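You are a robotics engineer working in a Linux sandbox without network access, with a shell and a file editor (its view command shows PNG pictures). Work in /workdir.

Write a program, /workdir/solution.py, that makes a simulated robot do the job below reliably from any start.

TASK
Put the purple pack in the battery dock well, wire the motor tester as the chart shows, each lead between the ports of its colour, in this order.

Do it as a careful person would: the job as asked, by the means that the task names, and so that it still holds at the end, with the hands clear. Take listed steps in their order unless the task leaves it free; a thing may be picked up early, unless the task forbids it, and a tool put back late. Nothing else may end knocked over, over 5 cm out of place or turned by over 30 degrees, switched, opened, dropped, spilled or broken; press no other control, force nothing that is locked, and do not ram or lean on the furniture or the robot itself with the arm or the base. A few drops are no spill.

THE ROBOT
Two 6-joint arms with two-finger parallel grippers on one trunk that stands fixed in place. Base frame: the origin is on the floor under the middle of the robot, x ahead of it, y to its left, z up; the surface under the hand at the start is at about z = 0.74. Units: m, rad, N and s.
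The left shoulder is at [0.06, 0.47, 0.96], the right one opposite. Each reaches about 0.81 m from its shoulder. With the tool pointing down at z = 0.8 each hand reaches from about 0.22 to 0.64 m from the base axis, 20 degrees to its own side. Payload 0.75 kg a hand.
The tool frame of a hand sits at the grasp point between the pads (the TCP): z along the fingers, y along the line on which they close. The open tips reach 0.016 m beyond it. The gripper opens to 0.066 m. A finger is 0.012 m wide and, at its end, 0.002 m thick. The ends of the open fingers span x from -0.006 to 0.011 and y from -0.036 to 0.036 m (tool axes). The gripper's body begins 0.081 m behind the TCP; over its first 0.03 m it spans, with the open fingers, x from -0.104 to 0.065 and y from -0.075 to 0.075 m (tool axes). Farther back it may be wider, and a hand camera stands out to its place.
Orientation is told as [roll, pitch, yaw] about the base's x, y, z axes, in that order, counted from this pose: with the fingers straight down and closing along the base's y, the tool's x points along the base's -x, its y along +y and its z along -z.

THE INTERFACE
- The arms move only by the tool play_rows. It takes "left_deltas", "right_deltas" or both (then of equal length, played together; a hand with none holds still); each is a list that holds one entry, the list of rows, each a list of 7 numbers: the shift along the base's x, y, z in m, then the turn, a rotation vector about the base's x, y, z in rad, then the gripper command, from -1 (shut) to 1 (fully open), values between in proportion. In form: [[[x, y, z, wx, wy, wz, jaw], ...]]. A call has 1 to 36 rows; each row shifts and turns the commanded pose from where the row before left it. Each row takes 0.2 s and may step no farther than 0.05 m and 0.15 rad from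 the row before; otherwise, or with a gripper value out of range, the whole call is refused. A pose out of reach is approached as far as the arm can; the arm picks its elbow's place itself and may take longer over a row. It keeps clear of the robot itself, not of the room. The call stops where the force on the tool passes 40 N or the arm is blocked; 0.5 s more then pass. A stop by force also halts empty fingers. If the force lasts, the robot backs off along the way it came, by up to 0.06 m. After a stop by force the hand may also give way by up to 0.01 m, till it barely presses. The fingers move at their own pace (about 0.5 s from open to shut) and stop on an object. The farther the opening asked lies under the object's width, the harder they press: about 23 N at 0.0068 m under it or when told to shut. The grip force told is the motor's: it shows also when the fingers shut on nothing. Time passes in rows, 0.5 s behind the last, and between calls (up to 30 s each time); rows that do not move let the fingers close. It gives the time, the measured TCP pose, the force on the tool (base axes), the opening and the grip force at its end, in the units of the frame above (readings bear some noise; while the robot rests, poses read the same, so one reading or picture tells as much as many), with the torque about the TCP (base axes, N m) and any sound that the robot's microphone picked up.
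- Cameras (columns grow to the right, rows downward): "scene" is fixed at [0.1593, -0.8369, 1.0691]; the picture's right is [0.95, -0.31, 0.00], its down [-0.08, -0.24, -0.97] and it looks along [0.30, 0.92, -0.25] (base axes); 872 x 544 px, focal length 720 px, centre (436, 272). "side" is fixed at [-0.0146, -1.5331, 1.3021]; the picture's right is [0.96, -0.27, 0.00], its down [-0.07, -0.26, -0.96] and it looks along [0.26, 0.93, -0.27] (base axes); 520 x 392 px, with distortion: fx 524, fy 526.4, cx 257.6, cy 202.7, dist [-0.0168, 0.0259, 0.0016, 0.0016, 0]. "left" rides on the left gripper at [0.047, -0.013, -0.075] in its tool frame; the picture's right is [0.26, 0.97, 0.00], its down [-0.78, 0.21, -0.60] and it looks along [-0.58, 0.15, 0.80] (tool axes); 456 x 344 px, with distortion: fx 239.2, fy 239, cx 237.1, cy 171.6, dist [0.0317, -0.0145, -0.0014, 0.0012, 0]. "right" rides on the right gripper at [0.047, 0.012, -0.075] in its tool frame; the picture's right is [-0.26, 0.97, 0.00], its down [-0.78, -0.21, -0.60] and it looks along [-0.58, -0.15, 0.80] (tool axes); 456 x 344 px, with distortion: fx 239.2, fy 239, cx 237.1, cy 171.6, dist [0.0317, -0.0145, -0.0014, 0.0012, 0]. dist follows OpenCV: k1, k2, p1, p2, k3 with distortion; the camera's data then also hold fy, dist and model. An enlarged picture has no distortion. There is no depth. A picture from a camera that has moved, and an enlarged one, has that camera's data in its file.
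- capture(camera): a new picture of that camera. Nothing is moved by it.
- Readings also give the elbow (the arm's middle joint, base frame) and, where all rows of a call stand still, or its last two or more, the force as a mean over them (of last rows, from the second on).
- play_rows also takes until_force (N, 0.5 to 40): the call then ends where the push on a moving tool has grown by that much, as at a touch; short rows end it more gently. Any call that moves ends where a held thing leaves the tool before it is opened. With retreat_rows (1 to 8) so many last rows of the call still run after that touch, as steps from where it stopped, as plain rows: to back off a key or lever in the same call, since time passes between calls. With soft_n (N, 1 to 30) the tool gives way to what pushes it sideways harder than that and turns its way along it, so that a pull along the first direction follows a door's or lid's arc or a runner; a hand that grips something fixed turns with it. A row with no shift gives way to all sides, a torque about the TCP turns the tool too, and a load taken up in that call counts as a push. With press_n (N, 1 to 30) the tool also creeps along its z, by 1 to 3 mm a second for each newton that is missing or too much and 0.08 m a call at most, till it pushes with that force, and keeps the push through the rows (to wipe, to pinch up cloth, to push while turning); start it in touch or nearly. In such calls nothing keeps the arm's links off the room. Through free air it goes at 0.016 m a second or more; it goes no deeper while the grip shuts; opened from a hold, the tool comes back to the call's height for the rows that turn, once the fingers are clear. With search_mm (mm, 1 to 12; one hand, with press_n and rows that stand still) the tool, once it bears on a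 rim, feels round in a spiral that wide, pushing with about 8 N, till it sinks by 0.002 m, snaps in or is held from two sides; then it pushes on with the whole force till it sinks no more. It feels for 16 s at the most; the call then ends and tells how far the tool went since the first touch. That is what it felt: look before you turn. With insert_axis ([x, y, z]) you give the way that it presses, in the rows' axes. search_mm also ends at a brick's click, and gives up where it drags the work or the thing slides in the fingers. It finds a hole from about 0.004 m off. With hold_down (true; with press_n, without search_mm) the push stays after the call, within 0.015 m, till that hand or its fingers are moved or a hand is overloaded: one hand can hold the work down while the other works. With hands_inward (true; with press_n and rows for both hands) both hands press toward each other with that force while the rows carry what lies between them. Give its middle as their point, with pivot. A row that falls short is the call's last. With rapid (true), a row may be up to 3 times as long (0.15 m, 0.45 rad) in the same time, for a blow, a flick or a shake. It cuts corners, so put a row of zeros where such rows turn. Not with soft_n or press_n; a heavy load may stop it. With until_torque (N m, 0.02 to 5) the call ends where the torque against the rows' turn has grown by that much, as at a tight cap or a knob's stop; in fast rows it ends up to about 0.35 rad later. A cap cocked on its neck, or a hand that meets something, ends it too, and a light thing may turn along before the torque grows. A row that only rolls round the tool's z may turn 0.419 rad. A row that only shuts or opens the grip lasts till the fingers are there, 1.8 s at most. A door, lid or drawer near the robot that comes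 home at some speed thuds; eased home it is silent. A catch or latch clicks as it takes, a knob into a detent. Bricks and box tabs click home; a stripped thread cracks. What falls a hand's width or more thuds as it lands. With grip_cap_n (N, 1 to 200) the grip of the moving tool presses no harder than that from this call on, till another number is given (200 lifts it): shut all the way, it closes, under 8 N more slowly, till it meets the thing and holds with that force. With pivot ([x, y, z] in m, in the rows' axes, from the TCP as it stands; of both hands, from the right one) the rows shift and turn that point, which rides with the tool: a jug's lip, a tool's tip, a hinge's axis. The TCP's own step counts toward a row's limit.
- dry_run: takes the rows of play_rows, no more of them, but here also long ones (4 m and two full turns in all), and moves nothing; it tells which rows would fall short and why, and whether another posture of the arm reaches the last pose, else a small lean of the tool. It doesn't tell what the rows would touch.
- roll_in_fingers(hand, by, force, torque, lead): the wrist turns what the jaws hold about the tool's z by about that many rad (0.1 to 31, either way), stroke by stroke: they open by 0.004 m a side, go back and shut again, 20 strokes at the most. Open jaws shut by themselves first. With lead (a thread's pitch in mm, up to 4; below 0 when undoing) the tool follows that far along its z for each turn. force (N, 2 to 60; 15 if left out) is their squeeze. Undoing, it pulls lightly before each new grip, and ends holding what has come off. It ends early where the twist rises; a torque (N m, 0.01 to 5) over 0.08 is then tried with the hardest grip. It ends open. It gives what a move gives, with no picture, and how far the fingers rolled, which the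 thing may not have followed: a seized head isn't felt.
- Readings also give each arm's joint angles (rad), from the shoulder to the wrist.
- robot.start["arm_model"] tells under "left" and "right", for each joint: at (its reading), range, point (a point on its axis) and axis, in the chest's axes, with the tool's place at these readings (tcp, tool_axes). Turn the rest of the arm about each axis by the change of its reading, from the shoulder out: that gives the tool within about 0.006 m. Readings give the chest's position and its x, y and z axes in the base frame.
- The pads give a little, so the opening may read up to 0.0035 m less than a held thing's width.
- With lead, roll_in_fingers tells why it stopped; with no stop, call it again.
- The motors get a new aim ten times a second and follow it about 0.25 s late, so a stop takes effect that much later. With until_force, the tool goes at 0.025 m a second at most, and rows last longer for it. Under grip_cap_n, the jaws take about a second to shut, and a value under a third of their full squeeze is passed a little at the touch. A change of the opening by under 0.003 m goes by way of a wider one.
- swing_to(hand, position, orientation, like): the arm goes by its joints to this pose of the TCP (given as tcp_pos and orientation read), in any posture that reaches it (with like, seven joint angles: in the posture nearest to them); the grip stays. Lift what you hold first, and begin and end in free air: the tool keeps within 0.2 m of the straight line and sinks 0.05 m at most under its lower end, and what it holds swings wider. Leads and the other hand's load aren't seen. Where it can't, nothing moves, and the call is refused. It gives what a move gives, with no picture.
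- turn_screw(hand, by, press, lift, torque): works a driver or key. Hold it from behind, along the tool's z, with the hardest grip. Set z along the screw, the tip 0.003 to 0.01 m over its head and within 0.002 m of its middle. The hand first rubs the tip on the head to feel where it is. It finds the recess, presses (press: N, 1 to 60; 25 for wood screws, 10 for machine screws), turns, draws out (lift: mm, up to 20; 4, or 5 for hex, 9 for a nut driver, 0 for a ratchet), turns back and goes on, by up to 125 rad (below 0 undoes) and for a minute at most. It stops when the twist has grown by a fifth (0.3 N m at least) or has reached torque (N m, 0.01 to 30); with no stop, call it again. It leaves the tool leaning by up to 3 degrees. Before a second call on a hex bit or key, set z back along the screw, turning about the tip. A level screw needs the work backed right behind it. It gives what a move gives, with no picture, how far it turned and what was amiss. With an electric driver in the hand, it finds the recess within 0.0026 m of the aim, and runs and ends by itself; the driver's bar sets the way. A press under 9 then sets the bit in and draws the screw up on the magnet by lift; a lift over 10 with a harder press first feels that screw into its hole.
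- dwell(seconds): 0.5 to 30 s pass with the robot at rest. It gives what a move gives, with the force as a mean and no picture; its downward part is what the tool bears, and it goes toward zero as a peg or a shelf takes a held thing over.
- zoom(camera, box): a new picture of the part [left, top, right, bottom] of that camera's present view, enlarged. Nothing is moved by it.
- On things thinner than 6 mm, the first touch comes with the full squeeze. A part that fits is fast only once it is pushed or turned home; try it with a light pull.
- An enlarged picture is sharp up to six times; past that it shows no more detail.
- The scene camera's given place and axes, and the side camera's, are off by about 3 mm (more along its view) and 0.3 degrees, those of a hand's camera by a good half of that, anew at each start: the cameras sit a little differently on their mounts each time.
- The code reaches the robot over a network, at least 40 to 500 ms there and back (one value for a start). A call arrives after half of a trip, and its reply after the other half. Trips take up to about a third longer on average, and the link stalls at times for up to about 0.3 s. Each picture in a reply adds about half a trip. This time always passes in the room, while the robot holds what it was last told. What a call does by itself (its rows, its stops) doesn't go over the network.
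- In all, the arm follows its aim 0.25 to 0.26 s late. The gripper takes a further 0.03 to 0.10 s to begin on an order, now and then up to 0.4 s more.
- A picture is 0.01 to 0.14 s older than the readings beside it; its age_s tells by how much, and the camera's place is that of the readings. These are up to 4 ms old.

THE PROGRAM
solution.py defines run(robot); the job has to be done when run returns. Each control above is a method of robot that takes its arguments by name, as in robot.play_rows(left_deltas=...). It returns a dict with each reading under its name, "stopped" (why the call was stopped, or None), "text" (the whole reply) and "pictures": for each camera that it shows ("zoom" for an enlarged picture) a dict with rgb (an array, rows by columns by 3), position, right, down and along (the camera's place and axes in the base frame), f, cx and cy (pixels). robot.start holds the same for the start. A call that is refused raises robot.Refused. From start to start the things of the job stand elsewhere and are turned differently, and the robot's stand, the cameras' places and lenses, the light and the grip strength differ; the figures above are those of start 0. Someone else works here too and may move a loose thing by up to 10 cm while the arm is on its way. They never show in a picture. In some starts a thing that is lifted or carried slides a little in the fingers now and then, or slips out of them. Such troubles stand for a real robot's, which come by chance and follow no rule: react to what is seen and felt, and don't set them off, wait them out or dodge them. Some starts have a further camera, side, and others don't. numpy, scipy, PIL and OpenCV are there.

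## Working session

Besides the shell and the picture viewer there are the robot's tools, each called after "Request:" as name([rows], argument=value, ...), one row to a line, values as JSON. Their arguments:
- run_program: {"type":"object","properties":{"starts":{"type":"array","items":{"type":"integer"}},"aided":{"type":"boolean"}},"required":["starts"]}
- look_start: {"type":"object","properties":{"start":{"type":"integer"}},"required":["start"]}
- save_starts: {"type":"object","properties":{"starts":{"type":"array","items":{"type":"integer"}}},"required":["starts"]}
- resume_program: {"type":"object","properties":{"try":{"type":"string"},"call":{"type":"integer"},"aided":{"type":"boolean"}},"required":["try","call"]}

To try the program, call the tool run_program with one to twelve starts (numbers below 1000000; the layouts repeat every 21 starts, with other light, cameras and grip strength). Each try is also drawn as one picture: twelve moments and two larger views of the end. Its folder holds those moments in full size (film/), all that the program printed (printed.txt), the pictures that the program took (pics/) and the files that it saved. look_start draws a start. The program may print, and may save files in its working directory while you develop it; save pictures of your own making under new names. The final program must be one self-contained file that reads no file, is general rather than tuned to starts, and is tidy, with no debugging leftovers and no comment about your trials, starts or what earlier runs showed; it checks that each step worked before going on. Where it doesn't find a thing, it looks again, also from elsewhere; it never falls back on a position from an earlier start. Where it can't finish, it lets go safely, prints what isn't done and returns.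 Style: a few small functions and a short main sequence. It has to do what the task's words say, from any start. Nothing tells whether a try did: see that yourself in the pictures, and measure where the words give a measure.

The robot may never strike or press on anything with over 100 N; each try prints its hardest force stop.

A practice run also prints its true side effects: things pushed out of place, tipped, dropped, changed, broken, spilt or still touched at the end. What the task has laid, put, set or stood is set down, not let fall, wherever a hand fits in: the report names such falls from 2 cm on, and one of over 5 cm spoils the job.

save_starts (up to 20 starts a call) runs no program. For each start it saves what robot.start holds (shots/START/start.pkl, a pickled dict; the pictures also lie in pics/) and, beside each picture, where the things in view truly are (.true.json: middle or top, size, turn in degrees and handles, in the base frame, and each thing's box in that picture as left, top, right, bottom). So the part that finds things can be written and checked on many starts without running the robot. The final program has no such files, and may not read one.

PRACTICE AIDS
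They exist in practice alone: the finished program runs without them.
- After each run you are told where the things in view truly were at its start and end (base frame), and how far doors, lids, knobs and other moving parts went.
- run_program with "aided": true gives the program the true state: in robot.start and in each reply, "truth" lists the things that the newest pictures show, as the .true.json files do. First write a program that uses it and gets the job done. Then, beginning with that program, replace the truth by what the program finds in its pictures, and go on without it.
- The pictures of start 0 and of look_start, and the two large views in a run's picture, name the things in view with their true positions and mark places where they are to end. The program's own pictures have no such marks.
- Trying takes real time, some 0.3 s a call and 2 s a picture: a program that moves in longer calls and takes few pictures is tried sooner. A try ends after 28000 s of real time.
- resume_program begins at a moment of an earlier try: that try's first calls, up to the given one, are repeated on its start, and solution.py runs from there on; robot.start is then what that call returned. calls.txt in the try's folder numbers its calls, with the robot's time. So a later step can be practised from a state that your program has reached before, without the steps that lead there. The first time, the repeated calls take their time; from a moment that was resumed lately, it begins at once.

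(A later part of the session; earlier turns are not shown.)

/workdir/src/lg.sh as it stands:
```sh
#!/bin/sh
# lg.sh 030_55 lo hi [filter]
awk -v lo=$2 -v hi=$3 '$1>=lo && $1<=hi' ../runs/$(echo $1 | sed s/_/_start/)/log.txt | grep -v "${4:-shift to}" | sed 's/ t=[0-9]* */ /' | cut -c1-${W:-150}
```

```bash
cd /workdir/src; sh sm.sh 038 | sed -E 's/ == I( !?[a-z]*\.[0-9]+)+//g; s/ +/ /g'
```

```text
-- 038_start212
PACK@15 || white t@52 lp s52 d1 | white m@103 lpp **no pose to plug in from@147**-lay | white m@152 l s53 d1 || orange m@192 l s55 d1 | orange t@228 lp **the plug is held too near its end@257**-lay | orange t@262 lp s53 d3 || yellow m@334 lp s63 d1 | yellow t@388 lp s58 d1 || blue m@443 lp s55 d1 | blue t@496 lp s51 d1 || red t@551 l-lay rp s52 d1 | red p@623 rp s52 d1 || black t@683 rp s55 d1 == NOSNAP | black t@742 == REGRIP | black p@763 rp s53 d1 t=1136
-- 038_start213
PACK@15 || white t@54 lp s50 d1 | white m@108 lp s55 d1 || orange m@162 l s55 d1 | orange t@198 lp s54 d1 || yellow m@252 lpp s56 d1 | yellow t@319 lp s53 d1 || blue m@373 lp s60 d1 | blue t@422 lp s55 d3 || red t@493 l-lay rp s54 d1 | red p@568 **no plug within reach@604** | red p@604 rp s49 d1 || black t@682 rp s54 d1 | black p@733 rp s53 d1 t=1046
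-- 038_start214
PACK@15 **the pack is not where it was@19**PACK@31 || white t@72 lp s53 d1 | white m@124 lpp s56 d1 || orange m@194 l s55 d1 | orange t@233 lpp s56 d1 || yellow m@305 lp s48 d1 | yellow t@360 lp s56 d1 || blue m@414 lp s51 d1 | blue t@465 lp s50 d1 || red t@520 rp s50 d1 | red p@570 rp s50 d1 || black t@630 rp s50 d1 | black p@680 rp s51 d1 t=1022
-- 038_start215
PACK@15 || white t@52 l s55 d1 | white m@90 lpp **no pose to plug in from@139**-lay | white m@144 lpp **no pose to plug in from@192**-lay | white m@197 lpp **no pose to plug in from@273**-lay | white m@278 == PULL == REGRIP pop MISSED s42 d1 | white m@387 lp s39 d6 || orange m@483 l s55 d1 | orange t@523 lp s56 d1 || yellow m@577 lp s58 d1 | yellow t@629 lp s62 d1 || blue m@683 l s54 d1 | blue t@721 lp s56 d1 || red t@773 rp s56 d1 | red p@824 rp s49 d1 || black t@879 rp s46 d1 | black p@936 r s54 d1 t=1275
-- 038_start216
PACK@15 || white t@55 l **no pose to grasp from@59** | white t@59 r-lay lp s55 d1 | white m@129 l s53 d2 || orange m@177 l s58 d1 | orange t@214 lp s58 d1 || yellow m@269 l **the plug is not where it was@271** | yellow m@271 l s48 d1 | yellow t@312 lp s59 d1 || blue m@367 lp s61 d1 | blue t@417 lp s60 d1 || red t@470 rp s54 d1 | red p@525 rp s55 d1 || black t@585 rp s54 d1 | black p@637 rp s52 d1 t=861
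-- 038_start217
PACK@15 PACK@44 **the pack is not where it was@48**PACK@60 **the pack does not go down@134**PACK@161 || white t@198 l s54 d1 | white m@235 lpp **no pose to plug in from@309**-lay | white m@314 lpp **no pose to plug in from@391**-lay | white m@396 lpp **no pose to plug in from@477**-lay | white m@482 == PULL == REGRIP pop s47 d1 | white m@520 lp s38 d1 || orange m@577 l s55 d1 | orange t@615 lp s63 d3 || yellow m@690 lp s62 d1 | yellow t@742 lp s57 d1 || blue m@797 lp s54 d3 | blue t@869 lp s42 d3 || red t@945 l-lay rp s62 d1 | red p@1017 rp s54 d7 || black t@1127 lp s51 d1 | black p@1201 lp s54 d1 t=1772
-- 038_start218
PACK@15 || white t@55 l s53 d2 | white m@101 lpp **no pose to plug in from@149**-lay | white m@154 lpp **no pose to plug in from@202**-lay | white m@207 lpp **no pose to plug in from@252**-lay | white m@257 == PULL == REGRIP pop s45 d1 | white m@297 lppp s49 d1 || orange m@396 l s57 d1 | orange t@433 l s55 d1 || yellow m@473 lp s54 d1 | yellow t@525 lp s52 d1 || blue m@579 l s55 d2 | blue t@628 lp s53 d1 || red t@687 l s55 d1 | red p@722 lp s48 d1 || black t@782 lp s50 d1 | black p@837 lp s56 d1 t=1161
-- 038_start219
PACK@15 || white t@53 l **the plug is not where it was@55** | white t@55 lpp s55 d1 | white m@123 l **the plug is not where it was@131** | white m@131 r-lay lp s52 d1 || orange m@204 l s54 d1 | orange t@242 lp s52 d1 || yellow m@297 lp s58 d1 | yellow t@354 lp s55 d3 || blue m@426 l s56 d1 | blue t@463 lp s60 d1 || red t@516 rp stoppedstopped in row 1 (right hand)the held thing left the **stopped in row 1 (right hand): the held thing left the tool; the commanded pose is now the measured one@541** | red t@543 r **the plug's outline is unclear@551** | red t@551 r s53 d1 | red p@614 rp s47 d1 || black t@670 rp s51 d1 | black p@723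 rp s57 d1 t=1000
-- 038_start220
PACK@15 || white t@53 lppp s52 d1 | white m@143 lp s56 d1 || orange m@200 l s57 d1 | orange t@237 lp s58 d1 || yellow m@292 lp s48 d1 | yellow t@343 lp s48 d1 || blue m@403 lp s48 d1 | blue t@456 lp s54 d1 || red t@513 rp s55 d1 | red p@566 rp s51 d1 || black t@629 r s53 d1 | black p@669 rp s52 d1 t=988
-- 038_start221
PACK@17 || white t@56 lp s58 d1 | white m@110 lp s48 d1 || orange m@164 lp s56 d1 | orange t@216 l s57 d1 || yellow m@259 lp s56 d1 | yellow t@311 lp s58 d1 || blue m@365 lp s56 d1 | blue t@415 lp s60 d1 || red t@470 l-lay rp s54 d1 | red p@540 rp s51 d1 || black t@599 r s55 d1 | black p@638 rp s58 d1 t=994
-- 038_start222
PACK@15 PACK@40 || white t@78 l **no pose to grasp from@82** | white t@82 lp s57 d1 | white m@137 lp s54 d1 || orange m@193 l s57 d1 | orange t@231 lp s48 d1 || yellow m@288 r-lay lp s60 d1 | yellow t@366 lp s56 d1 || blue m@423 lp s55 d1 | blue t@475 lp s59 d1 || red t@528 l-lay rp s60 d1 | red p@599 rp s52 d1 || black t@656 r s54 d1 | black p@696 rp s56 d1 t=978
-- 038_start228
PACK@15 || white t@64 lp s53 d1 | white m@115 lp s52 d1 || orange m@167 l s57 d1 | orange t@206 lp s50 d1 || yellow m@259 lp s54 d1 | yellow t@309 lp s54 d1 || blue m@361 lp s56 d1 | blue t@410 lp s59 d3 || red t@481 l-lay rp s55 d1 | red p@549 r **the plug cannot be made out in the fingers@567**-lay | red p@572 rp s62 d1 || black t@630 l **no pose to grasp from@637** | black t@637 l **no pose to grasp from@643** | black t@643 l **no pose to grasp from@675** | black t@675 r t=1000
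```

```bash
cd /workdir/runs/038_start228; ls; cat printed.txt; tail -4 calls.txt; ls -l --time-style=full-iso log.txt calls.txt film.png rec.pkl; cd ../../src; sh lg.sh 038_228 630 720 "shift to\|nudge\|push\|inf False" | cut -c1-150 | tail -42; dmesg 2>/dev/null | tail -3
```

```text
calls.txt
film
film.png
log.txt
pics
printed.txt
rec.pkl
snap_115.pkl
snap_15.pkl
snap_167.pkl
snap_206.pkl
snap_259.pkl
snap_309.pkl
snap_361.pkl
snap_410.pkl
snap_481.pkl
snap_549.pkl
snap_572.pkl
snap_630.pkl
snap_637.pkl
snap_64.pkl
snap_643.pkl
snap_675.pkl
solution.py
Setback in wire_next: the plug cannot be made out in the fingers
Setback in wire_next: no pose to grasp from
Setback in wire_next: no pose to grasp from
Setback in wire_next: no pose to grasp from
701 995.1 s play_rows
702 995.3 s zoom
703 999.6 s play_rows
704 999.7 s zoom
-rw-r--r-- 1 agent agent   14417 1970-01-01 00:00:00.000000000 +0000 calls.txt
-rw-r--r-- 1 agent agent 1407878 1970-01-01 00:00:00.000000000 +0000 film.png
-rw-r--r-- 1 agent agent   66384 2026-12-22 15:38:52.245941059 +0000 log.txt
-rw-r--r-- 1 agent agent 5449103 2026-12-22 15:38:52.245941059 +0000 rec.pkl
662 look right pic 158 239 corr [-0.1 -0.1 0.3] at [-133.5 -13.2 221.6] 40/12/0 gap 66.1
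664 look right pic 159 132 corr [-0.2 0.3 0.1] at [-129.3 1.0 94.7] 30/40/0 gap 66.1
666 look right pic 160 304 corr [-0.1 -0.1 0.4] at [-245.7 50.0 208.6] 110/-12/-15 gap 66.1
668 look right pic 161 297 corr [-0.1 -0.2 -0.2] at [-198.2 -108.0 225.9] 120/-12/0 gap 66.1
670 look right pic 162 128 corr [0.0 -0.4 -0.2] at [-3.1 -133.1 215.6] 50/-2/0 gap 66.1
670 found [-62.7 32.3 7.6] az59 dip-8 s0.38 | [-161.3 -167.1 5.6] az-107 dip-1 s0.29 | [-54.9 323.6 23.5] az175 dip-4 s0.24
670 grasp plan left 4.0 [-62.9 32.5 10.6] -123/2/10 slant 100
670 grasp plan right 0.5 [-161.3 -167.1 8.3] 73/-39/0 slant 52
670 chosen left [-62.7 32.3 7.6]
670 grasp plan left 4.0 [-62.9 32.5 10.6] -123/2/10 slant 100
673 look left pic 163 159 corr [-0.4 -0.5 0.3] at [-84.3 62.7 99.6] -58/15/0 gap 65.4
673 found [-71.8 28.7 14.7] az-106 dip14 s0.42 | [-72.0 44.5 29.9] az56 dip7 s0.36 | [-65.5 91.4 22.8] az-80 dip25 s0.22
673 grasp plan left 1.4 [-72.1 28.9 15.8] 67/-5/-19 slant 70
675 look left pic 164 78 corr [-0.1 0.1 -0.2] at [-87.4 40.9 65.2] 67/-5/-20 gap 21.9
675 found [-66.9 29.2 10.1] az59 dip-4 s0.41 | [-87.5 2.2 13.2] az-123 dip16 s0.21
675 fit [-64.2 29.5 9.9] az55 dip-3 s0.57
675 ** SETBACK no pose to grasp from
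675 == PLUG black tester cpu 69
677 look left pic 165 188 corr [0.1 0.1 0.2] at [-82.5 79.5 151.5] -72/15/0 gap 65.5
679 look left pic 166 169 corr [0.1 -0.0 -0.2] at [-85.9 57.4 136.7] 13/0/-16 gap 65.5
679 found [-61.5 34.6 8.3] az54 dip11 s0.40 | [-89.6 -6.4 6.9] az-129 dip0 s0.24 | [-108.9 -26.1 9.9] az-116 dip22 s0.16
679 grasp plan left 2.2 [-89.8 -6.3 8.7] 51/0/-10 slant 90
679 grasp plan right 1.4 [-89.8 -6.3 8.7] 51/0/-10 slant 90
681 look left pic 167 239 corr [-0.1 0.2 -0.1] at [-116.9 270.0 210.8] -18/6/0 gap 65.5
683 look left pic 168 84 corr [-0.2 -0.1 0.1] at [-138.3 262.9 65.0] -3/48/0 gap 65.5
685 look left pic 169 269 corr [-0.1 -0.0 -0.1] at [-210.4 145.6 180.7] -48/6/0 gap 65.5
687 look left pic 170 335 corr [-0.0 0.1 -0.0] at [-183.0 274.5 194.6] -98/-4/0 gap 65.5
689 look left pic 171 412 corr [0.1 0.1 -0.1] at [-184.4 455.0 204.5] -98/-4/0 gap 65.5
691 look left pic 172 187 corr [0.1 0.4 0.2] at [-157.2 408.2 182.2] 52/-13/0 gap 65.5
691 found [-61.9 33.2 6.5] az55 dip-1 s0.36 | [-161.4 -167.7 4.3] az-107 dip0 s0.32 | [-63.3 310.1 17.6] az79 dip24 s0.28
691 grasp plan right 0.4 [-161.4 -167.7 8.3] 73/-38/0 slant 52
694 look right pic 173 243 corr [0.1 0.1 0.2] at [-111.6 28.5 201.0] 33/5/0 gap 66.1
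696 look right pic 174 94 corr [-0.1 0.5 -0.0] at [-128.2 27.8 62.3] 23/46/0 gap 66.1
698 look right pic 175 295 corr [-0.0 -0.3 0.5] at [-191.1 58.7 184.1] 103/-6/0 gap 66.1
700 look right pic 176 340 corr [-0.2 0.0 -0.3] at [-191.0 -122.1 194.3] 113/-5/0 gap 66.1
702 look right pic 177 126 corr [0.0 -0.3 -0.1] at [-26.3 -133.2 181.0] 43/4/0 gap 66.1
702 found [-68.1 25.8 7.2] az-117 dip1 s0.33 | [-161.7 -167.6 5.0] az-108 dip2 s0.30 | [-64.0 310.7 20.0] az75 dip33 s0.28
702 grasp plan right 0.4 [-161.7 -167.6 8.3] 72/-36/0 slant 52
702 chosen right [-161.4 -167.7 4.3]
702 grasp plan right 0.4 [-161.4 -167.7 8.3] 73/-38/0 slant 52
704 look right pic 178 43 corr [-0.1 0.4 0.1] at [-150.7 -134.2 52.3] 73/-37/0 gap 22.1
704 found [-161.6 -169.6 4.6] az-108 dip1 s0.45 | [-161.5 -162.2 33.7] az-105 dip38 s0.42
```

```bash
cd /workdir/src; for d in ../runs/038*; do echo "-- $d"; awk '/PLUG white tester/{f=1} /PLUG orange/{f=0} f' $d/log.txt | awk '/PLUG/{p=1; print $1,$5,$6} /  fit /{l=$0} /grasp plan/{g=$0} /grip 0/&&p{p=0; print "   ",l; print "   ",g} /plan_release/{print "   ",$0}' | sed -E 's/t=[0-9]+ +//; s/ err.*//; s/grasp plan//; s/ +/ /g' | tr '\n' ';' | sed 's/; *\([0-9]* white\)/\n\1/g'; echo; done | cut -c1-190
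```

```text
-- ../runs/038_start212
52 white tester; 58 fit [-191.2 114.1 3.9] az96 dip-3 s0.49 roll-5; 58 left 1.5 [-191.4 114.0 7.9] -84/-3/5 slant 90
103 white motor; 111 fit [-34.6 122.0 39.1] az-173 dip-0 s0.56 roll0; 111 left 2.7 [-35.9 121.8 41.7] 7/30/0 slant 120; 148 plan_release 1.8 [-94.8 161.8 14.0] 0/-2/0
152 white motor; 160 fit [-89.2 160.7 15.4] az-172 dip41 s0.63 roll0; 160 left 0.6 [-89.2 160.7 15.4] 7/3/0 slant 52;
-- ../runs/038_start213
54 white tester; 60 fit [-145.2 49.3 4.1] az93 dip-4 s0.54 roll-7; 60 left 1.8 [-145.5 49.5 8.9] -88/6/7 slant 100
108 white motor; 116 fit [-29.7 117.9 39.1] az-172 dip0 s0.54 roll1; 116 left 2.2 [-30.6 117.9 41.7] 9/20/-2 slant 110;
-- ../runs/038_start214
72 white tester; 78 fit [-196.7 46.9 3.8] az96 dip-3 s0.47 roll-2; 78 left 2.0 [-196.9 47.6 8.1] -85/17/2 slant 110
124 white motor; 132 fit [-43.1 125.5 39.0] az-176 dip-0 s0.61 roll1; 132 left 2.2 [-44.3 125.5 41.9] 4/30/-1 slant 120;
-- ../runs/038_start215
52 white tester; 58 fit [-177.4 201.9 4.5] az87 dip1 s0.47 roll-4; 58 left 1.4 [-177.4 201.9 9.3] -90/-36/5 slant 52
90 white motor; 98 fit [-3.9 108.9 42.3] az-156 dip-1 s0.54 roll88; 98 left 6.0 [-4.5 109.2 44.7] 26/9/-14 slant 100; 140 plan_release 6.5 [-25.1 127.6 48.9] 11/-11/-37
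144 white motor; 152 fit [-54.1 102.9 42.5] az-142 dip1 s0.62 roll88; 152 left 5.8 [-54.1 103.7 44.8] 35/-9/-14 slant 80; 193 plan_release 6.5 [-25.3 127.7 50.0] 10/-11/-37
197 white motor; 237 fit [-55.9 103.1 42.7] az-142 dip3 s0.49 roll85; 237 left 5.8 [-55.8 104.1 45.2] 32/-16/-17 slant 70; 274 plan_release 6.5 [-25.7 128.5 50.7] 12/-9/-37
278 white motor; 237 fit [-55.9 103.1 42.7] az-142 dip3 s0.49 roll85; 237 left 5.8 [-55.8 104.1 45.2] 32/-16/-17 slant 70
387 white motor; 395 fit [-84.1 166.9 20.3] az-176 dip37 s0.65 roll52; 395 left 5.4 [-84.8 167.2 22.7] 1/17/-7 slant 70;
-- ../runs/038_start216
55 white tester
59 white tester; 68 fit [-165.5 80.6 4.2] az121 dip1 s0.62 roll-0; 68 right 1.0 [-165.5 80.6 8.4] -59/-37/1 slant 52; 74 plan_release 0.0 [-131.6 172.6 15.9] -90/-37/0
129 white motor; 137 fit [-80.5 132.4 24.2] az-166 dip36 s0.53 roll4; 137 left 1.8 [-80.5 132.4 24.2] 11/-2/-4 slant 52;
-- ../runs/038_start217
198 white tester; 204 fit [-145.3 -70.5 4.3] az-100 dip0 s0.58 roll-2; 204 left 1.7 [-145.3 -70.5 8.9] 82/-38/3 slant 52
235 white motor; 273 fit [16.2 115.9 42.3] az-158 dip-3 s0.46 roll87; 273 left 6.4 [15.3 116.1 44.6] 27/16/-14 slant 110; 310 plan_release 6.5 [-24.3 126.4 48.1] 8/-14/-38
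314 white motor; 354 fit [-46.7 98.4 41.8] az-140 dip-0 s0.60 roll89; 354 left 5.7 [-46.7 99.1 44.2] 38/-10/-14 slant 80; 392 plan_release 6.5 [-24.2 127.3 49.2] 9/-13/-37
396 white motor; 436 fit [-52.9 103.9 42.2] az-143 dip1 s0.63 roll89; 436 left 5.6 [-53.3 104.3 44.6] 37/1/-13 slant 90; 478 plan_release 6.5 [-25.2 127.4 49.9] 9/-13/-37
482 white motor; 436 fit [-52.9 103.9 42.2] az-143 dip1 s0.63 roll89; 436 left 5.6 [-53.3 104.3 44.6] 37/1/-13 slant 90
520 white motor; 528 fit [-81.9 164.2 23.7] az177 dip59 s0.36 roll30; 528 left 2.2 [-81.9 164.2 23.7] -3/9/0 slant 40;
-- ../runs/038_start218
55 white tester; 61 fit [-174.6 139.4 4.3] az91 dip0 s0.48 roll-0; 61 left 1.3 [-174.6 139.4 8.3] -89/-38/0 slant 52
101 white motor; 109 fit [-5.4 104.4 42.0] az-153 dip-5 s0.48 roll85; 109 left 6.4 [-5.4 104.9 44.5] 27/-5/-10 slant 90; 150 plan_release 6.5 [-25.7 128.6 50.1] 10/-12/-37
154 white motor; 163 fit [-55.0 105.6 43.1] az-143 dip2 s0.49 roll87; 163 left 5.5 [-54.8 105.8 45.6] 36/-8/-2 slant 80; 203 plan_release 6.5 [-24.8 129.0 50.2] 7/-15/-38
207 white motor; 215 fit [-53.2 103.9 42.3] az-144 dip6 s0.49 roll84; 215 left 5.4 [-52.7 104.3 44.7] 36/-14/-2 slant 70; 253 plan_release 6.5 [-25.5 128.1 49.7] 10/-12/-37
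257 white motor; 215 fit [-53.2 103.9 42.3] az-144 dip6 s0.49 roll84; 215 left 5.4 [-52.7 104.3 44.7] 36/-14/-2 slant 70
297 white motor; 305 fit [-81.2 176.4 19.3] az-178 dip43 s0.66 roll46; 305 left 5.9 [-82.1 176.3 21.6] 2/23/1 slant 70;
-- ../runs/038_start219
53 white tester
55 white tester; 63 fit [-198.6 111.8 4.9] az95 dip-2 s0.49 roll-3; 63 left 1.6 [-198.7 111.7 7.6] -85/-2/3 slant 90
123 white motor
131 white motor; 140 fit [-14.1 120.8 38.9] az-174 dip-3 s0.61 roll1; 140 right 2.0 [-14.8 120.8 41.5] 6/17/-1 slant 110; 147 plan_release 0.8 [-96.1 162.6 14.5] 0/17/0;
-- ../runs/038_start220
53 white tester; 59 fit [-146.7 78.5 3.9] az91 dip-4 s0.47 roll-5; 59 left 1.9 [-146.9 79.2 8.8] -90/16/5 slant 110
143 white motor; 151 fit [-33.8 127.8 38.8] az-177 dip-0 s0.63 roll1; 151 left 2.1 [-35.1 127.7 41.9] 3/30/-1 slant 120;
-- ../runs/038_start221
56 white tester; 62 fit [-201.1 105.0 4.2] az78 dip0 s0.48 roll-1; 62 left 1.9 [-201.2 105.0 7.3] -102/0/1 slant 90
110 white motor; 118 fit [-80.3 126.7 23.5] az-166 dip39 s0.58 roll31; 118 left 2.6 [-81.9 127.7 25.2] 14/39/-33 slant 90;
-- ../runs/038_start222
78 white tester
82 white tester; 90 fit [-226.9 159.1 5.7] az95 dip-5 s0.47 roll-3; 90 left 2.4 [-227.1 159.3 7.6] -85/5/3 slant 100
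137 white motor; 145 fit [-29.0 119.9 39.1] az-173 dip-1 s0.55 roll0; 145 left 2.2 [-30.2 119.8 41.8] 7/29/0 slant 120;
-- ../runs/038_start228
64 white tester; 70 fit [-163.8 170.4 4.3] az91 dip1 s0.47 roll-0; 70 left 1.9 [-163.8 170.4 7.3] -89/1/0 slant 90
115 white motor; 123 fit [-33.8 118.5 38.4] az-171 dip-2 s0.68 roll1; 123 left 1.3 [-33.8 118.6 40.8] 9/-2/-1 slant 90;
```

```bash
cd /workdir; ls; ls src dev | head -100; wc -l src/[a-h]_*.py; cat mk.sh; free -m; nproc
```

```text
dev
last.sh
mk.sh
mont.py
pics
pm.py
runs
shots
solution.py
src
start0
v
dev:
ba.py
base.py
common.py
common_old.py
core.py
core_old.py
e1.py
e2.py
e3.py
e4.py
e5.py
e6.py
e7.py
e8.py
e9.py
final34.py
jl.py
kin.py
loc.py
old13
old18
old20
old25
old30
old32
old34
resume.txt
stiff.py
stiff2.py
t_bench.py
ut.py
views.pkl

src:
a_geo.py
b_bench.py
c_plug.py
d_arm.py
e_plan.py
ends.py
f_job.py
g_pack.py
h_leads.py
lg.sh
lib.py
raw.py
see.py
sm.sh
sub.py
t_body.py
t_drift.py
t_edge.py
t_fb.py
t_feas.py
t_find.py
t_fric.py
t_fric2.py
t_g.py
t_held.py
t_lag.py
t_lag2.py
t_land.py
t_pack.py
t_piv.py
t_piv2.py
t_plan.py
t_press.py
t_quant.py
t_quant2.py
t_quant3.py
t_seat.py
t_shape.py
t_tmp.py
t_track.py
t_white.py
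tools.py
x1.py
x10.py
x11.py
x2.py
x3.py
x4.py
x5.py
x6.py
x7.py
x8.py
x9.py
z_dev.py
  112 src/a_geo.py
  235 src/b_bench.py
  327 src/c_plug.py
  238 src/d_arm.py
  210 src/e_plan.py
  131 src/f_job.py
  101 src/g_pack.py
  475 src/h_leads.py
 1829 total
cd /workdir/src; cat [a-h]_*.py > lib.py; cat lib.py z_dev.py $1.py > ../solution.py
               total        used        free      shared  buff/cache   available
Mem:            3984         314        3727          13         133        3670
Swap:              0           0           0
2
```

```bash
cd /workdir/src; cat h_leads.py
```

```text
# ---------------------------------------------------------------- finding a plug

MIDDLE = mm(-120, 170, 0)
# A clear place on the tester's top, for the lead that is too short to lie on the mat once one plug is in.
SHELF = mm(-26, 128, 34)


def clutter(views, places):
    """How little of the bare mat the views show at these places, from 0 to 1."""
    seen = np.array([view.shows(places) for view in views])
    bare = np.array([sample(greenness(view.rgb), view.pixel(places)) for view in views])
    return 1 - ((bare * seen).sum(0) / (seen.sum(0) + 0.01)).mean()


def rate_plugs(bench, views, colour, wanted):
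    """Cost, arm and plug for each loose plug that the views show; the wanted arm is preferred."""
    anchor, beside = bench.anchor(colour), mm(*itertools.product((-17, -13, -9, 9, 13, 17), (-6, 0, 6)))
    for plug in bench.loose_plugs(views, colour, *((MIDDLE, 0.5) if anchor is None else (anchor, 0.22)))[:4]:
        places = plug.p + beside @ [unit(np.cross(plug.axis, UP)), plug.axis]
        cost = 4 * clutter(views, places) + 12 * ramp(plug.score, 0.45, 0.2)
        for arm in bench.arms if plug.score > 0.22 else []:
            doubt = sum(2 if miss.arm is arm else 1 for miss in bench.misses_at(plug))
            yield cost + doubt + plan_grasp(bench, arm, plug).cost + 3.5 * (arm is not wanted), arm, plug


def look_around(bench, target, looks):
    """Views of the target by the arm that gets there best; a look is distance, heading and lean."""
    arm = min(bench.arms, key=lambda arm: arm.side * (target[1] - arm.errors[13]) + 0.08 * arm.parked)
    spin = bench.failures and bench.rng.uniform(-20, 20)
    return [look_at(bench, arm, target, distance, heading * arm.side + spin, lean) for distance, heading, lean in looks]


def searches(bench, colour):
    """Ever wider sets of views in which a loose plug of the colour may show."""
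    anchor = bench.anchor(colour)
    if bench.hint is not None:
        yield look_around(bench, bench.hint, [(0.15, 75, 0), (0.13, -10, 0)])
    elif anchor is None:
        yield bench.overview
    if anchor is not None:
        yield look_around(bench, anchor * [1, 1, 0] - X * 0.05, [(0.26, -15, 0), (0.24, 70, 0), (0.19, 10, 35)])
    for arm in sorted(bench.arms, key=lambda arm: arm.parked):
        survey(bench, arm)
        yield bench.overview


def choose_plug(bench, colour, wanted):
    """The arm and the loose plug that promise the best grasp, and the views that show it."""
    choices = [(np.inf,)]
    for views in searches(bench, colour):
        choices += [(*choice, views) for choice in rate_plugs(bench, views, colour, wanted)]
        choice = min(choices, key=lambda choice: choice[0])
        if choice[0] < 10:
            break
    if choice[0] == np.inf:
        raise Setback("no plug within reach" if choices[1:] else "no plug in sight")
    return choice[1:]


def follow_plug(bench, views, plug, reach):
    """The plug found anew in close views."""
    found = bench.loose_plugs(views, plug.colour, plug.p, reach)
    plug = max(found, key=lambda other: other.score - 3 * np.linalg.norm(other.p - plug.p), default=None)
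    if plug is None or plug.score < 0.28:
        raise Setback("the plug is not where it was")
    bench.hint = plug.p
    return plug


def fit_lying(views, plug, found):
    """The exact pose of a loose plug, from its last pose or the one just found; a flat one may lie on any side."""
    spread = np.r_[mm(1, 1, 1.5), 0.06, 0.06, 0.25 if plug.keyed else 0.01]
    guesses = [Plug(plug.colour, found.p, found.R @ rot_z(k * np.pi / 4)) for k in range(4 if plug.keyed else 1)]
    return max((fit_plug(views, guess, spread) for guess in (plug, *guesses)), key=lambda fit: fit.score)


# ---------------------------------------------------------------- handling a plug

def close_in(bench, arm, plug, views):
    """Brings the open fingers up to the plug with a look at each stage; gives its exact pose."""
    if views is bench.overview:
        heading = heading_of(needed(plan_grasp(bench, arm, plug), "to grasp from").R)
        views = [look_at(bench, arm, plug.p, 0.1, heading - 65 * np.sign(heading - 25 * arm.side), 0)]
        seen = follow_plug(bench, views, plug, 0.12)
        plug = plug if np.linalg.norm(views[0].pixel(seen.p) - views[0].pixel(plug.p)) < 8 else seen
    arm.opening = opening_for(plug)
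    for distance, loyalty in ((0.055, 0), (0.02, 0.5)):
        grasp = needed(plan_grasp(bench, arm, plug, loyalty), "to grasp from")
        travel(bench, arm, grasp.p - grasp.R[:, 2] * distance, grasp.R, least=grasp.p[2] + 0.7 * distance)
        views = [*views[-2:], arm.look(close=distance < 0.03)]
        plug = fit_lying(views, plug, follow_plug(bench, views, plug, 0.025))
    return plug


def take(arm, plug, grasp):
    """Shuts the fingers on the plug from close by."""
    arm.move(*[(grasp.p - grasp.R[:, 2] * distance, grasp.R) for distance in mm(13, 6)], speed=0.5)
    arm.settle(grasp.p - grasp.R[:, 2] * 4 * MM, grasp.R, tolerance=2 * MM, tries=2)
    arm.nudge(grasp.p, grasp.R, push=0)
    arm.settle(grasp.p, grasp.R, tolerance=1.3 * MM, tries=2, push=0)
    if np.linalg.norm(arm.pose()[0] - grasp.p) > 5.5 * MM:
        raise Setback("something keeps the fingers from the plug")
    held = plug.within(*arm.pose(np.zeros(3)))
    arm.grip(0, grip_cap_n=200)
    if not 2 * held.size[0] - 3 * MM < arm.gap < 2 * held.size[1] + 0.2 * MM:
        raise Setback("the fingers have not shut on the plug alone")
    return held.gripped(arm.gap)


def grasp_plug(bench, arm, plug, views):
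    bench.hint = plug.p
    try:
        exact = close_in(bench, arm, plug, views)
        if exact.score < 0.27:
            raise Setback("the plug's outline is unclear")
        arm.held = take(arm, exact, needed(plan_grasp(bench, arm, exact, 4), "to grasp from"))
        arm.lift(0.035)
        measure_held(arm)
    except Setback:
        bench.misses.append(Option(0, arm, plug.p, arm.pose()[1]))
        raise


def measure_held(arm, play=0.15):
    """Measures the plug's pose in the fingers from a close view; `play` is how far it may have turned in them."""
    if not -3 * MM < arm.gap - arm.held.girth < 0.2 * MM:
        raise Setback("the plug is not squarely between the fingers")
    view = arm.look(close=True)
    view = view.within(*view.tool)
    view.free = np.ones_like(view.free)
    expected = arm.held.gripped(arm.gap)
    sideways = np.abs(expected.R[1]) > 0.7
    spread = np.r_[np.where(sideways, 1, [2, 2, 3]) * MM, np.where(sideways, play, [0.02, 0.02, 0.04])]
    held = fit_plug([view], expected, spread)
    if held.score < 0.25:
        raise Setback("the plug cannot be made out in the fingers")
    arm.held = held
    if not -7 * MM < (PAD - held.p) @ held.axis < 8 * MM:
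        raise Setback("the plug is held too near its end")


def pivot(bench, arm):
    """Lowers the loosely held plug's tail onto a box's edge, which tips it toward the fingers' line."""
    pose = needed(plan_pivot(bench, arm, bench.anchor(arm.held.colour)), "to pivot in")
    edge = pose.p + pose.R @ (EDGE_AFTER + mm(0, 0, 5) - PAD), pose.R
    travel(bench, arm, *edge, at=EDGE_BEFORE, least=0.05)
    arm.look()
    arm.settle(*edge, EDGE_BEFORE - mm(0, 0, 4), tolerance=1.2 * MM)
    arm.grip(0, grip_cap_n=8)
    for share in np.linspace(0.3, 1, 7):
        arm.nudge(*edge, EDGE_BEFORE + (EDGE_AFTER - EDGE_BEFORE) * share, push=2.5 * ramp(share, 0.5, 0.9))
    arm.grip(0, grip_cap_n=200)
    arm.move(*[(edge[0] + pose.R @ mm(x, 0, -z), pose.R) for x, z in ((8, 1), (20, 40))], at=EDGE_AFTER, speed=0.5)
    turn = rot_y(np.radians(50 - arm.held.slant))
    arm.held = Plug(arm.held.colour, PAD + turn @ (arm.held.p - PAD), turn @ arm.held.R)
    measure_held(arm, 0.25)


def lay_down(bench, arm):
    """Lays the held plug on a clear spot: near its partner if that is in, else where both arms reach it."""
    anchor = bench.anchor(arm.held.colour)
    if anchor is None:
        places = [np.r_[np.array([x, arm.side * y]) + arm.errors[12:14], 0] for x in (0.3, 0.33, 0.36, 0.39) for y in (0.02, 0.07)]
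    elif arm.held.on_edge:
        places = [SHELF]
    else:
        places = [np.array([min(anchor[0] - 0.125, -0.095), anchor[1] + y, 0]) for y in mm(-50, -25, 0, 25, 50)]
    patch = mm(*itertools.product(range(-24, 25, 8), range(-30, 31, 10), [0]))
    spots = sorted(((6 * clutter(bench.overview, place + patch), place) for place in places), key=lambda spot: spot[0])
    azimuth = arm.side * np.pi / 2 if anchor is None else np.pi
    pose = needed(plan_release(bench, arm, arm.held, spots[:3], azimuth), "to lay the plug down in")
    travel(bench, arm, pose.p + UP * 0.012, pose.R, least=0.07)
    arm.move((pose.p, pose.R), speed=0.3)
    arm.grip(opening_for(arm.held))
    arm.held, bench.hint = None, pose.p * [1, 1, 0]
    arm.back_off(0.05)


def let_go(bench, arm):
    """After a setback: sets down what the shut fingers hold, opens them and rises."""
    bench.hint = arm.pose()[0] * [1, 1, 0]
    with contextlib.suppress(Setback):
        if arm.held and arm.gap > MM:
            arm.lift(0.025)
            return lay_down(bench, arm)
        if arm.gap > 30 * MM:
            arm.lift(0.02)
            arm.move((BESIDE_DOCK + UP * arm.pose()[0][2], arm.pose()[1]), speed=0.5)
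    arm.held = None
    with contextlib.suppress(Setback):
        if arm.gap > MM:
            arm.touch_down()
    with contextlib.suppress(Setback):
        arm.grip(min(arm.gap + 0.018, FULL_OPENING), grip_cap_n=200)
        arm.lift(0.04)


# ---------------------------------------------------------------- plugging in

def trail_lead(bench, arm, port):
    """Lifts the lead clear of the others and lands its far plug aside of the hand's way to the port.

    That is on the mat, away from the slots between the boxes, or on the tester's top where the lead is too short.
    """
    if port.p[0] > 0.04:
        landing, side, lean = SHELF, -1, 30
    else:
        side, lean = -1 if 0.15 < port.p[1] < 0.25 else 1, 0
        landing = np.array([-0.165, port.p[1] + 0.075 * side, 0])
    landing = landing + (bench.failures > 2 or port.retries > 0) * bench.rng.uniform(-1, 1, 3) * mm(15, 20, 0)
    inward = unit((port.p - landing) * [1, 1, 0])
    high = plan_pose(bench, arm, landing + mm(-10, -48 * side, 225 - 0.7 * lean), 0, 80 * side, lean)
    low = plan_pose(bench, arm, landing + inward * 0.075 + UP * 0.1, 0, 50 * side, 20 + lean / 2)
    needed(max(high, low), "to trail the lead from")
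    travel(bench, arm, high.p, high.R, least=high.p[2])
    arm.move((high.p - UP * 0.02, high.R), (low.p, low.R), speed=0.5)
    bench.hint = np.r_[port.p[:2], landing[2]] - inward * 0.125


def find_hole(arm, port, R):
    """Dips the pin into the port, and after a miss at the places around it; tells whether it went in."""
    tip = arm.held.tip
    for shift in mm((0, 0), (1.6, 0), (-1.6, 0), (0, 1.6), (0, -1.6), (3.2, 0), (-3.2, 0)):
        p = port.p + rot_z(np.radians(heading_of(R))) @ np.r_[shift, 0]
        arm.descend(p + UP * 1.5 * MM, R, tip)
        arm.shift(p - UP * 3 * MM, tip)
        for push in (1.5, 4):
            arm.nudge(np.r_[arm.pose(tip)[0][:2], p[2] - 4.5 * MM], arm.pose()[1], tip, push)
            if arm.pose(tip)[0][2] < p[2] - 2.8 * MM:
                return True
        arm.nudge(*arm.pose(), push=0)
    return False


def drive(arm, port, tip, R, step, force):
    """One step of the pin down the port, or up if negative; gives how far it went and how far it is off centre.

    Friction in the joints turns a push toward the shoulder, which would cock the plug.
    So the force leans against that, and against any drift.
    """
    before = arm.pose(tip)[0]
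    toward = np.sign(step) * (0.3 * arm.outward(before) - UP) + np.clip((port.p - before) * [150, 150, 0], -0.4, 0.4)
    arm.nudge(np.r_[port.p[:2], before[2] - step], R, tip, force, toward)
    after = arm.pose(tip)[0]
    return np.sign(step) * (before[2] - after[2]), np.linalg.norm((after - port.p)[:2])


def slide(arm, port, tip, R, step, arrived):
    """Drives the pin harder step by step till it has arrived or is stuck; gives the last force."""
    force = 2
    for _ in range(24):
        went, drift = drive(arm, port, tip, R, step, force)
        if arrived() or force > 16 or drift > 5.5 * MM:
            break
        force = force + 2.5 if went < MM else max(force - 2, 1) if went > 3.5 * MM else force
    return force


def press_home(arm, port, held, R):
    """Pushes the plug till it snaps in and on to the bottom, and lets go while still bearing on it."""
    arm.heard.discard("snap")
    force = slide(arm, port, held.tip, R, 2.5 * MM, lambda: "snap" in arm.heard)
    drive(arm, port, held.tip, R, 1.5 * MM, min(force + 2.5, 17))
    port.snapped, port.high = port.snapped or "snap" in arm.heard, False
    arm.nudge(*arm.pose(), push=2.5)
    arm.grip(held.girth + 7 * MM)
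    arm.back_off(0.045)


def insert(bench, arm, port):
    """Plugs the held plug in and lets go of it; if it misses the hole, it stays in the fingers."""
    stance = needed(plan_insertion(bench, arm, port, arm.held), "to plug in from").R @ arm.held.R
    R = stance @ arm.held.R.T
    for offset in mm((-45, 0, 24), (0, 0, 22)):
        travel(bench, arm, port.p + rot_z(np.radians(heading_of(R))) @ offset, R, at=arm.held.tip, least=0.05)
        arm.look()
    measure_held(arm)
    if needs_pivot(bench, arm, port, 65):
        return
    arm.move((port.p + UP * 11 * MM, stance @ arm.held.R.T), at=arm.held.tip, speed=0.4)
    measure_held(arm, 0.05)
    held, R = arm.held, stance @ arm.held.R.T
    if find_hole(arm, port, R):
        arm.held, port.filled, port.snapped = None, True, False
        press_home(arm, port, held, R)
    else:
        arm.lift(0.03)
        measure_held(arm, 0.25)


def take_seated(bench, arm, port):
    """Shuts the fingers on the plug in a port; gives its pose in them, and the tool's axes."""
    port.filled = False
    grasp = plan_insertion(bench, arm, port)
    port.filled, arm.opening = True, opening_for(port.seat)
    for distance in (0.06, 0.03):
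        travel(bench, arm, needed(grasp, "to reach the plug from").p - grasp.R[:, 2] * distance, grasp.R, least=0.07)
        arm.look()
    try:
        return take(arm, port.seat, grasp), grasp.R
    finally:
        port.filled = arm.gap > MM


def pull_out(bench, arm, port):
    """Eases a plug out of its port again."""
    held, R = take_seated(bench, arm, port)

    def is_out():
        return arm.pose(held.tip)[0][2] > port.p[2] + 2 * MM

    slide(arm, port, held.tip, R, -2.5 * MM, is_out)
    if not is_out():
        press_home(arm, port, held, R)
        raise Setback("the plug does not come out")
    arm.held, port.filled = held, False
    arm.heard.discard("pop")
    arm.lift(0.02)
    measure_held(arm)


def judge_port(view, port):
    """What the view shows: the port "bare", or its plug "high" or "home"; None if that is unclear."""
    plug = fit_plug([view], port.seat, np.r_[mm(0.6, 0.6, 3), 0.02, 0.02, 0.03])
    rise = plug.p[2] - port.seat.p[2]
    shows_plug = plug.score > 0.26 and rise > -2.5 * MM
    shows_hole = edge_responses(view, np.array(hole(port.colour, *port.p / MM)), [], 3)[0].max(1).sum() > 3.5
    if shows_plug == shows_hole:
        return None
    return "bare" if shows_hole else "high" if rise > (2.8 if plug.keyed else 1.8) * MM else "home"


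def inspect_ports(bench, arm, ports):
    """Looks at the plugs in neighbouring ports from one side after another; gives those that stay unseen.

    A fault counts once two views have shown it.
    """
    verdicts = {port: [] for port in ports}
    for heading, lean in ((25, 30), (-40, 25), (0, 35), (50, 15), (-20, 10)):
        if ports:
            look_at(bench, arm, np.mean([port.seat.p for port in ports], 0), 0.1, heading, lean)
            view = arm.look(close=True)
            for port in ports:
                verdicts[port].append(judge_port(view, port))
                port.filled, port.high = verdicts[port].count("bare") < 2, verdicts[port].count("high") > 1
            ports = [port for port in ports if port.filled and not port.high and "home" not in verdicts[port]]
    return ports


def inspect(bench, ports):
    """Checks on the plugs, and on all after a pop. A pop that nothing explains is blamed on those that stay unseen."""
    unseen, ports = [], [port for port in (bench.ports if bench.popped else ports) if port.filled]
    for arm, y in zip(bench.arms, (0.247, 0.046)):
        unseen += inspect_ports(bench, arm, [port for port in ports if abs(port.p[1] - y) < 0.1])
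    for port in unseen if bench.popped and all(port.done for port in ports) else []:
        port.high = True
    for arm in bench.arms:
        arm.heard.clear()
    bench.hint = None


# ---------------------------------------------------------------- wiring

def fetch(bench, arm, colour):
    """Gets a loose plug into the arm's fingers; one that only the other arm reaches is passed over."""
    for _ in range(4):
        taker, plug, views = choose_plug(bench, colour, arm)
        grasp_plug(bench, taker, plug, views)
        if taker is arm:
            return
        lay_down(bench, taker)
    raise Setback("the plug cannot be passed over")


def needs_pivot(bench, arm, port, limit):
    return arm.held.slant > limit or plan_insertion(bench, arm, port, arm.held).cost == np.inf


def plug_in(bench, arm, port):
    """Brings the held plug into the port."""
    for _ in range(3):
        for limit in (57, 65):
            if needs_pivot(bench, arm, port, limit):
                pivot(bench, arm)
        if not 33 < arm.held.slant < 65:
            raise Setback("the plug sits askew in the fingers")
        if bench.anchor(port.colour) is None:
            trail_lead(bench, arm, port)
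        else:
            bench.hint = None
        insert(bench, arm, port)
        if port.filled:
            return
    raise Setback("the plug does not find its hole")


def reseat(bench, arm, port):
    """Pushes a doubtful plug once more; if that has not helped, takes it out, as a cable may lie under it."""
    port.retries += 1
    if port.retries % 2:
        press_home(arm, port, *take_seated(bench, arm, port))
    else:
        pull_out(bench, arm, port)
        lay_down(bench, arm)


def wire_next(bench):
    """Brings the next missing plug home. If a lead's second plug keeps escaping, the lead is started over."""
    if bench.popped:
        inspect(bench, bench.ports)
    if not bench.missing:
        return
    port = bench.missing[0]
    lead = bench.leads[port.colour]
    partner = lead[port is lead[0]]
    if port.colour not in bench.workers:
        bench.workers[port.colour] = min(bench.arms, key=lambda arm: sum(plan_insertion(bench, arm, p).cost for p in lead))
    arm = bench.workers[port.colour]
    if port.filled:
        reseat(bench, arm, port)
    elif bench.failures % 4 == 3 and partner.filled and partner.name != "pack":
        pull_out(bench, arm, partner)
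        plug_in(bench, arm, lead[0])
    else:
        if port.name == "pack":
            check_docked(bench, arm)
        fetch(bench, arm, port.colour)
        plug_in(bench, arm, port)


# ---------------------------------------------------------------- the main sequence

def persist(bench, step, *arguments):
    """Repeats the step till it ends without a setback; tells whether it did."""
    bench.misses = []
    for bench.failures in range(10):
        try:
            step(bench, *arguments)
            return True
        except (Setback, ValueError, cv2.error) as setback:
            print(f"Setback in {step.__name__}: {setback}")
            for arm in bench.arms:
                if arm.opening == 0:
                    let_go(bench, arm)
    return False


def start_up(robot):
    origin, _ = find_bench(robot.start["pictures"]["scene"])
    return Bench([Arm(robot, name, origin) for name in ("left", "right")])


def wire_all(bench):
    """Wires the leads in their order; checks each as it is finished, a doubtful plug at once, and all at the end."""
    for _ in range(2 * len(bench.ports)):
        lead = bench.leads[bench.missing[0].colour]
        if not persist(bench, wire_next):
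            return
        if all(port.filled for port in lead) or not any(port.done for port in lead):
            persist(bench, inspect, lead if bench.missing else bench.ports)
        if not bench.missing:
            return


def run(robot):
    bench = start_up(robot)
    if persist(bench, dock_pack) and persist(bench, survey, bench.arms[0]):
        wire_all(bench)
    for arm in bench.arms:
        persist(bench, park, arm)
    if bench.pack is None:
        print("Not done: the pack is not in its dock.")
    for port in bench.ports:
        if not port.done:
            print(f"Not done: the {port.colour} lead is not home in the {port.name}.")
```

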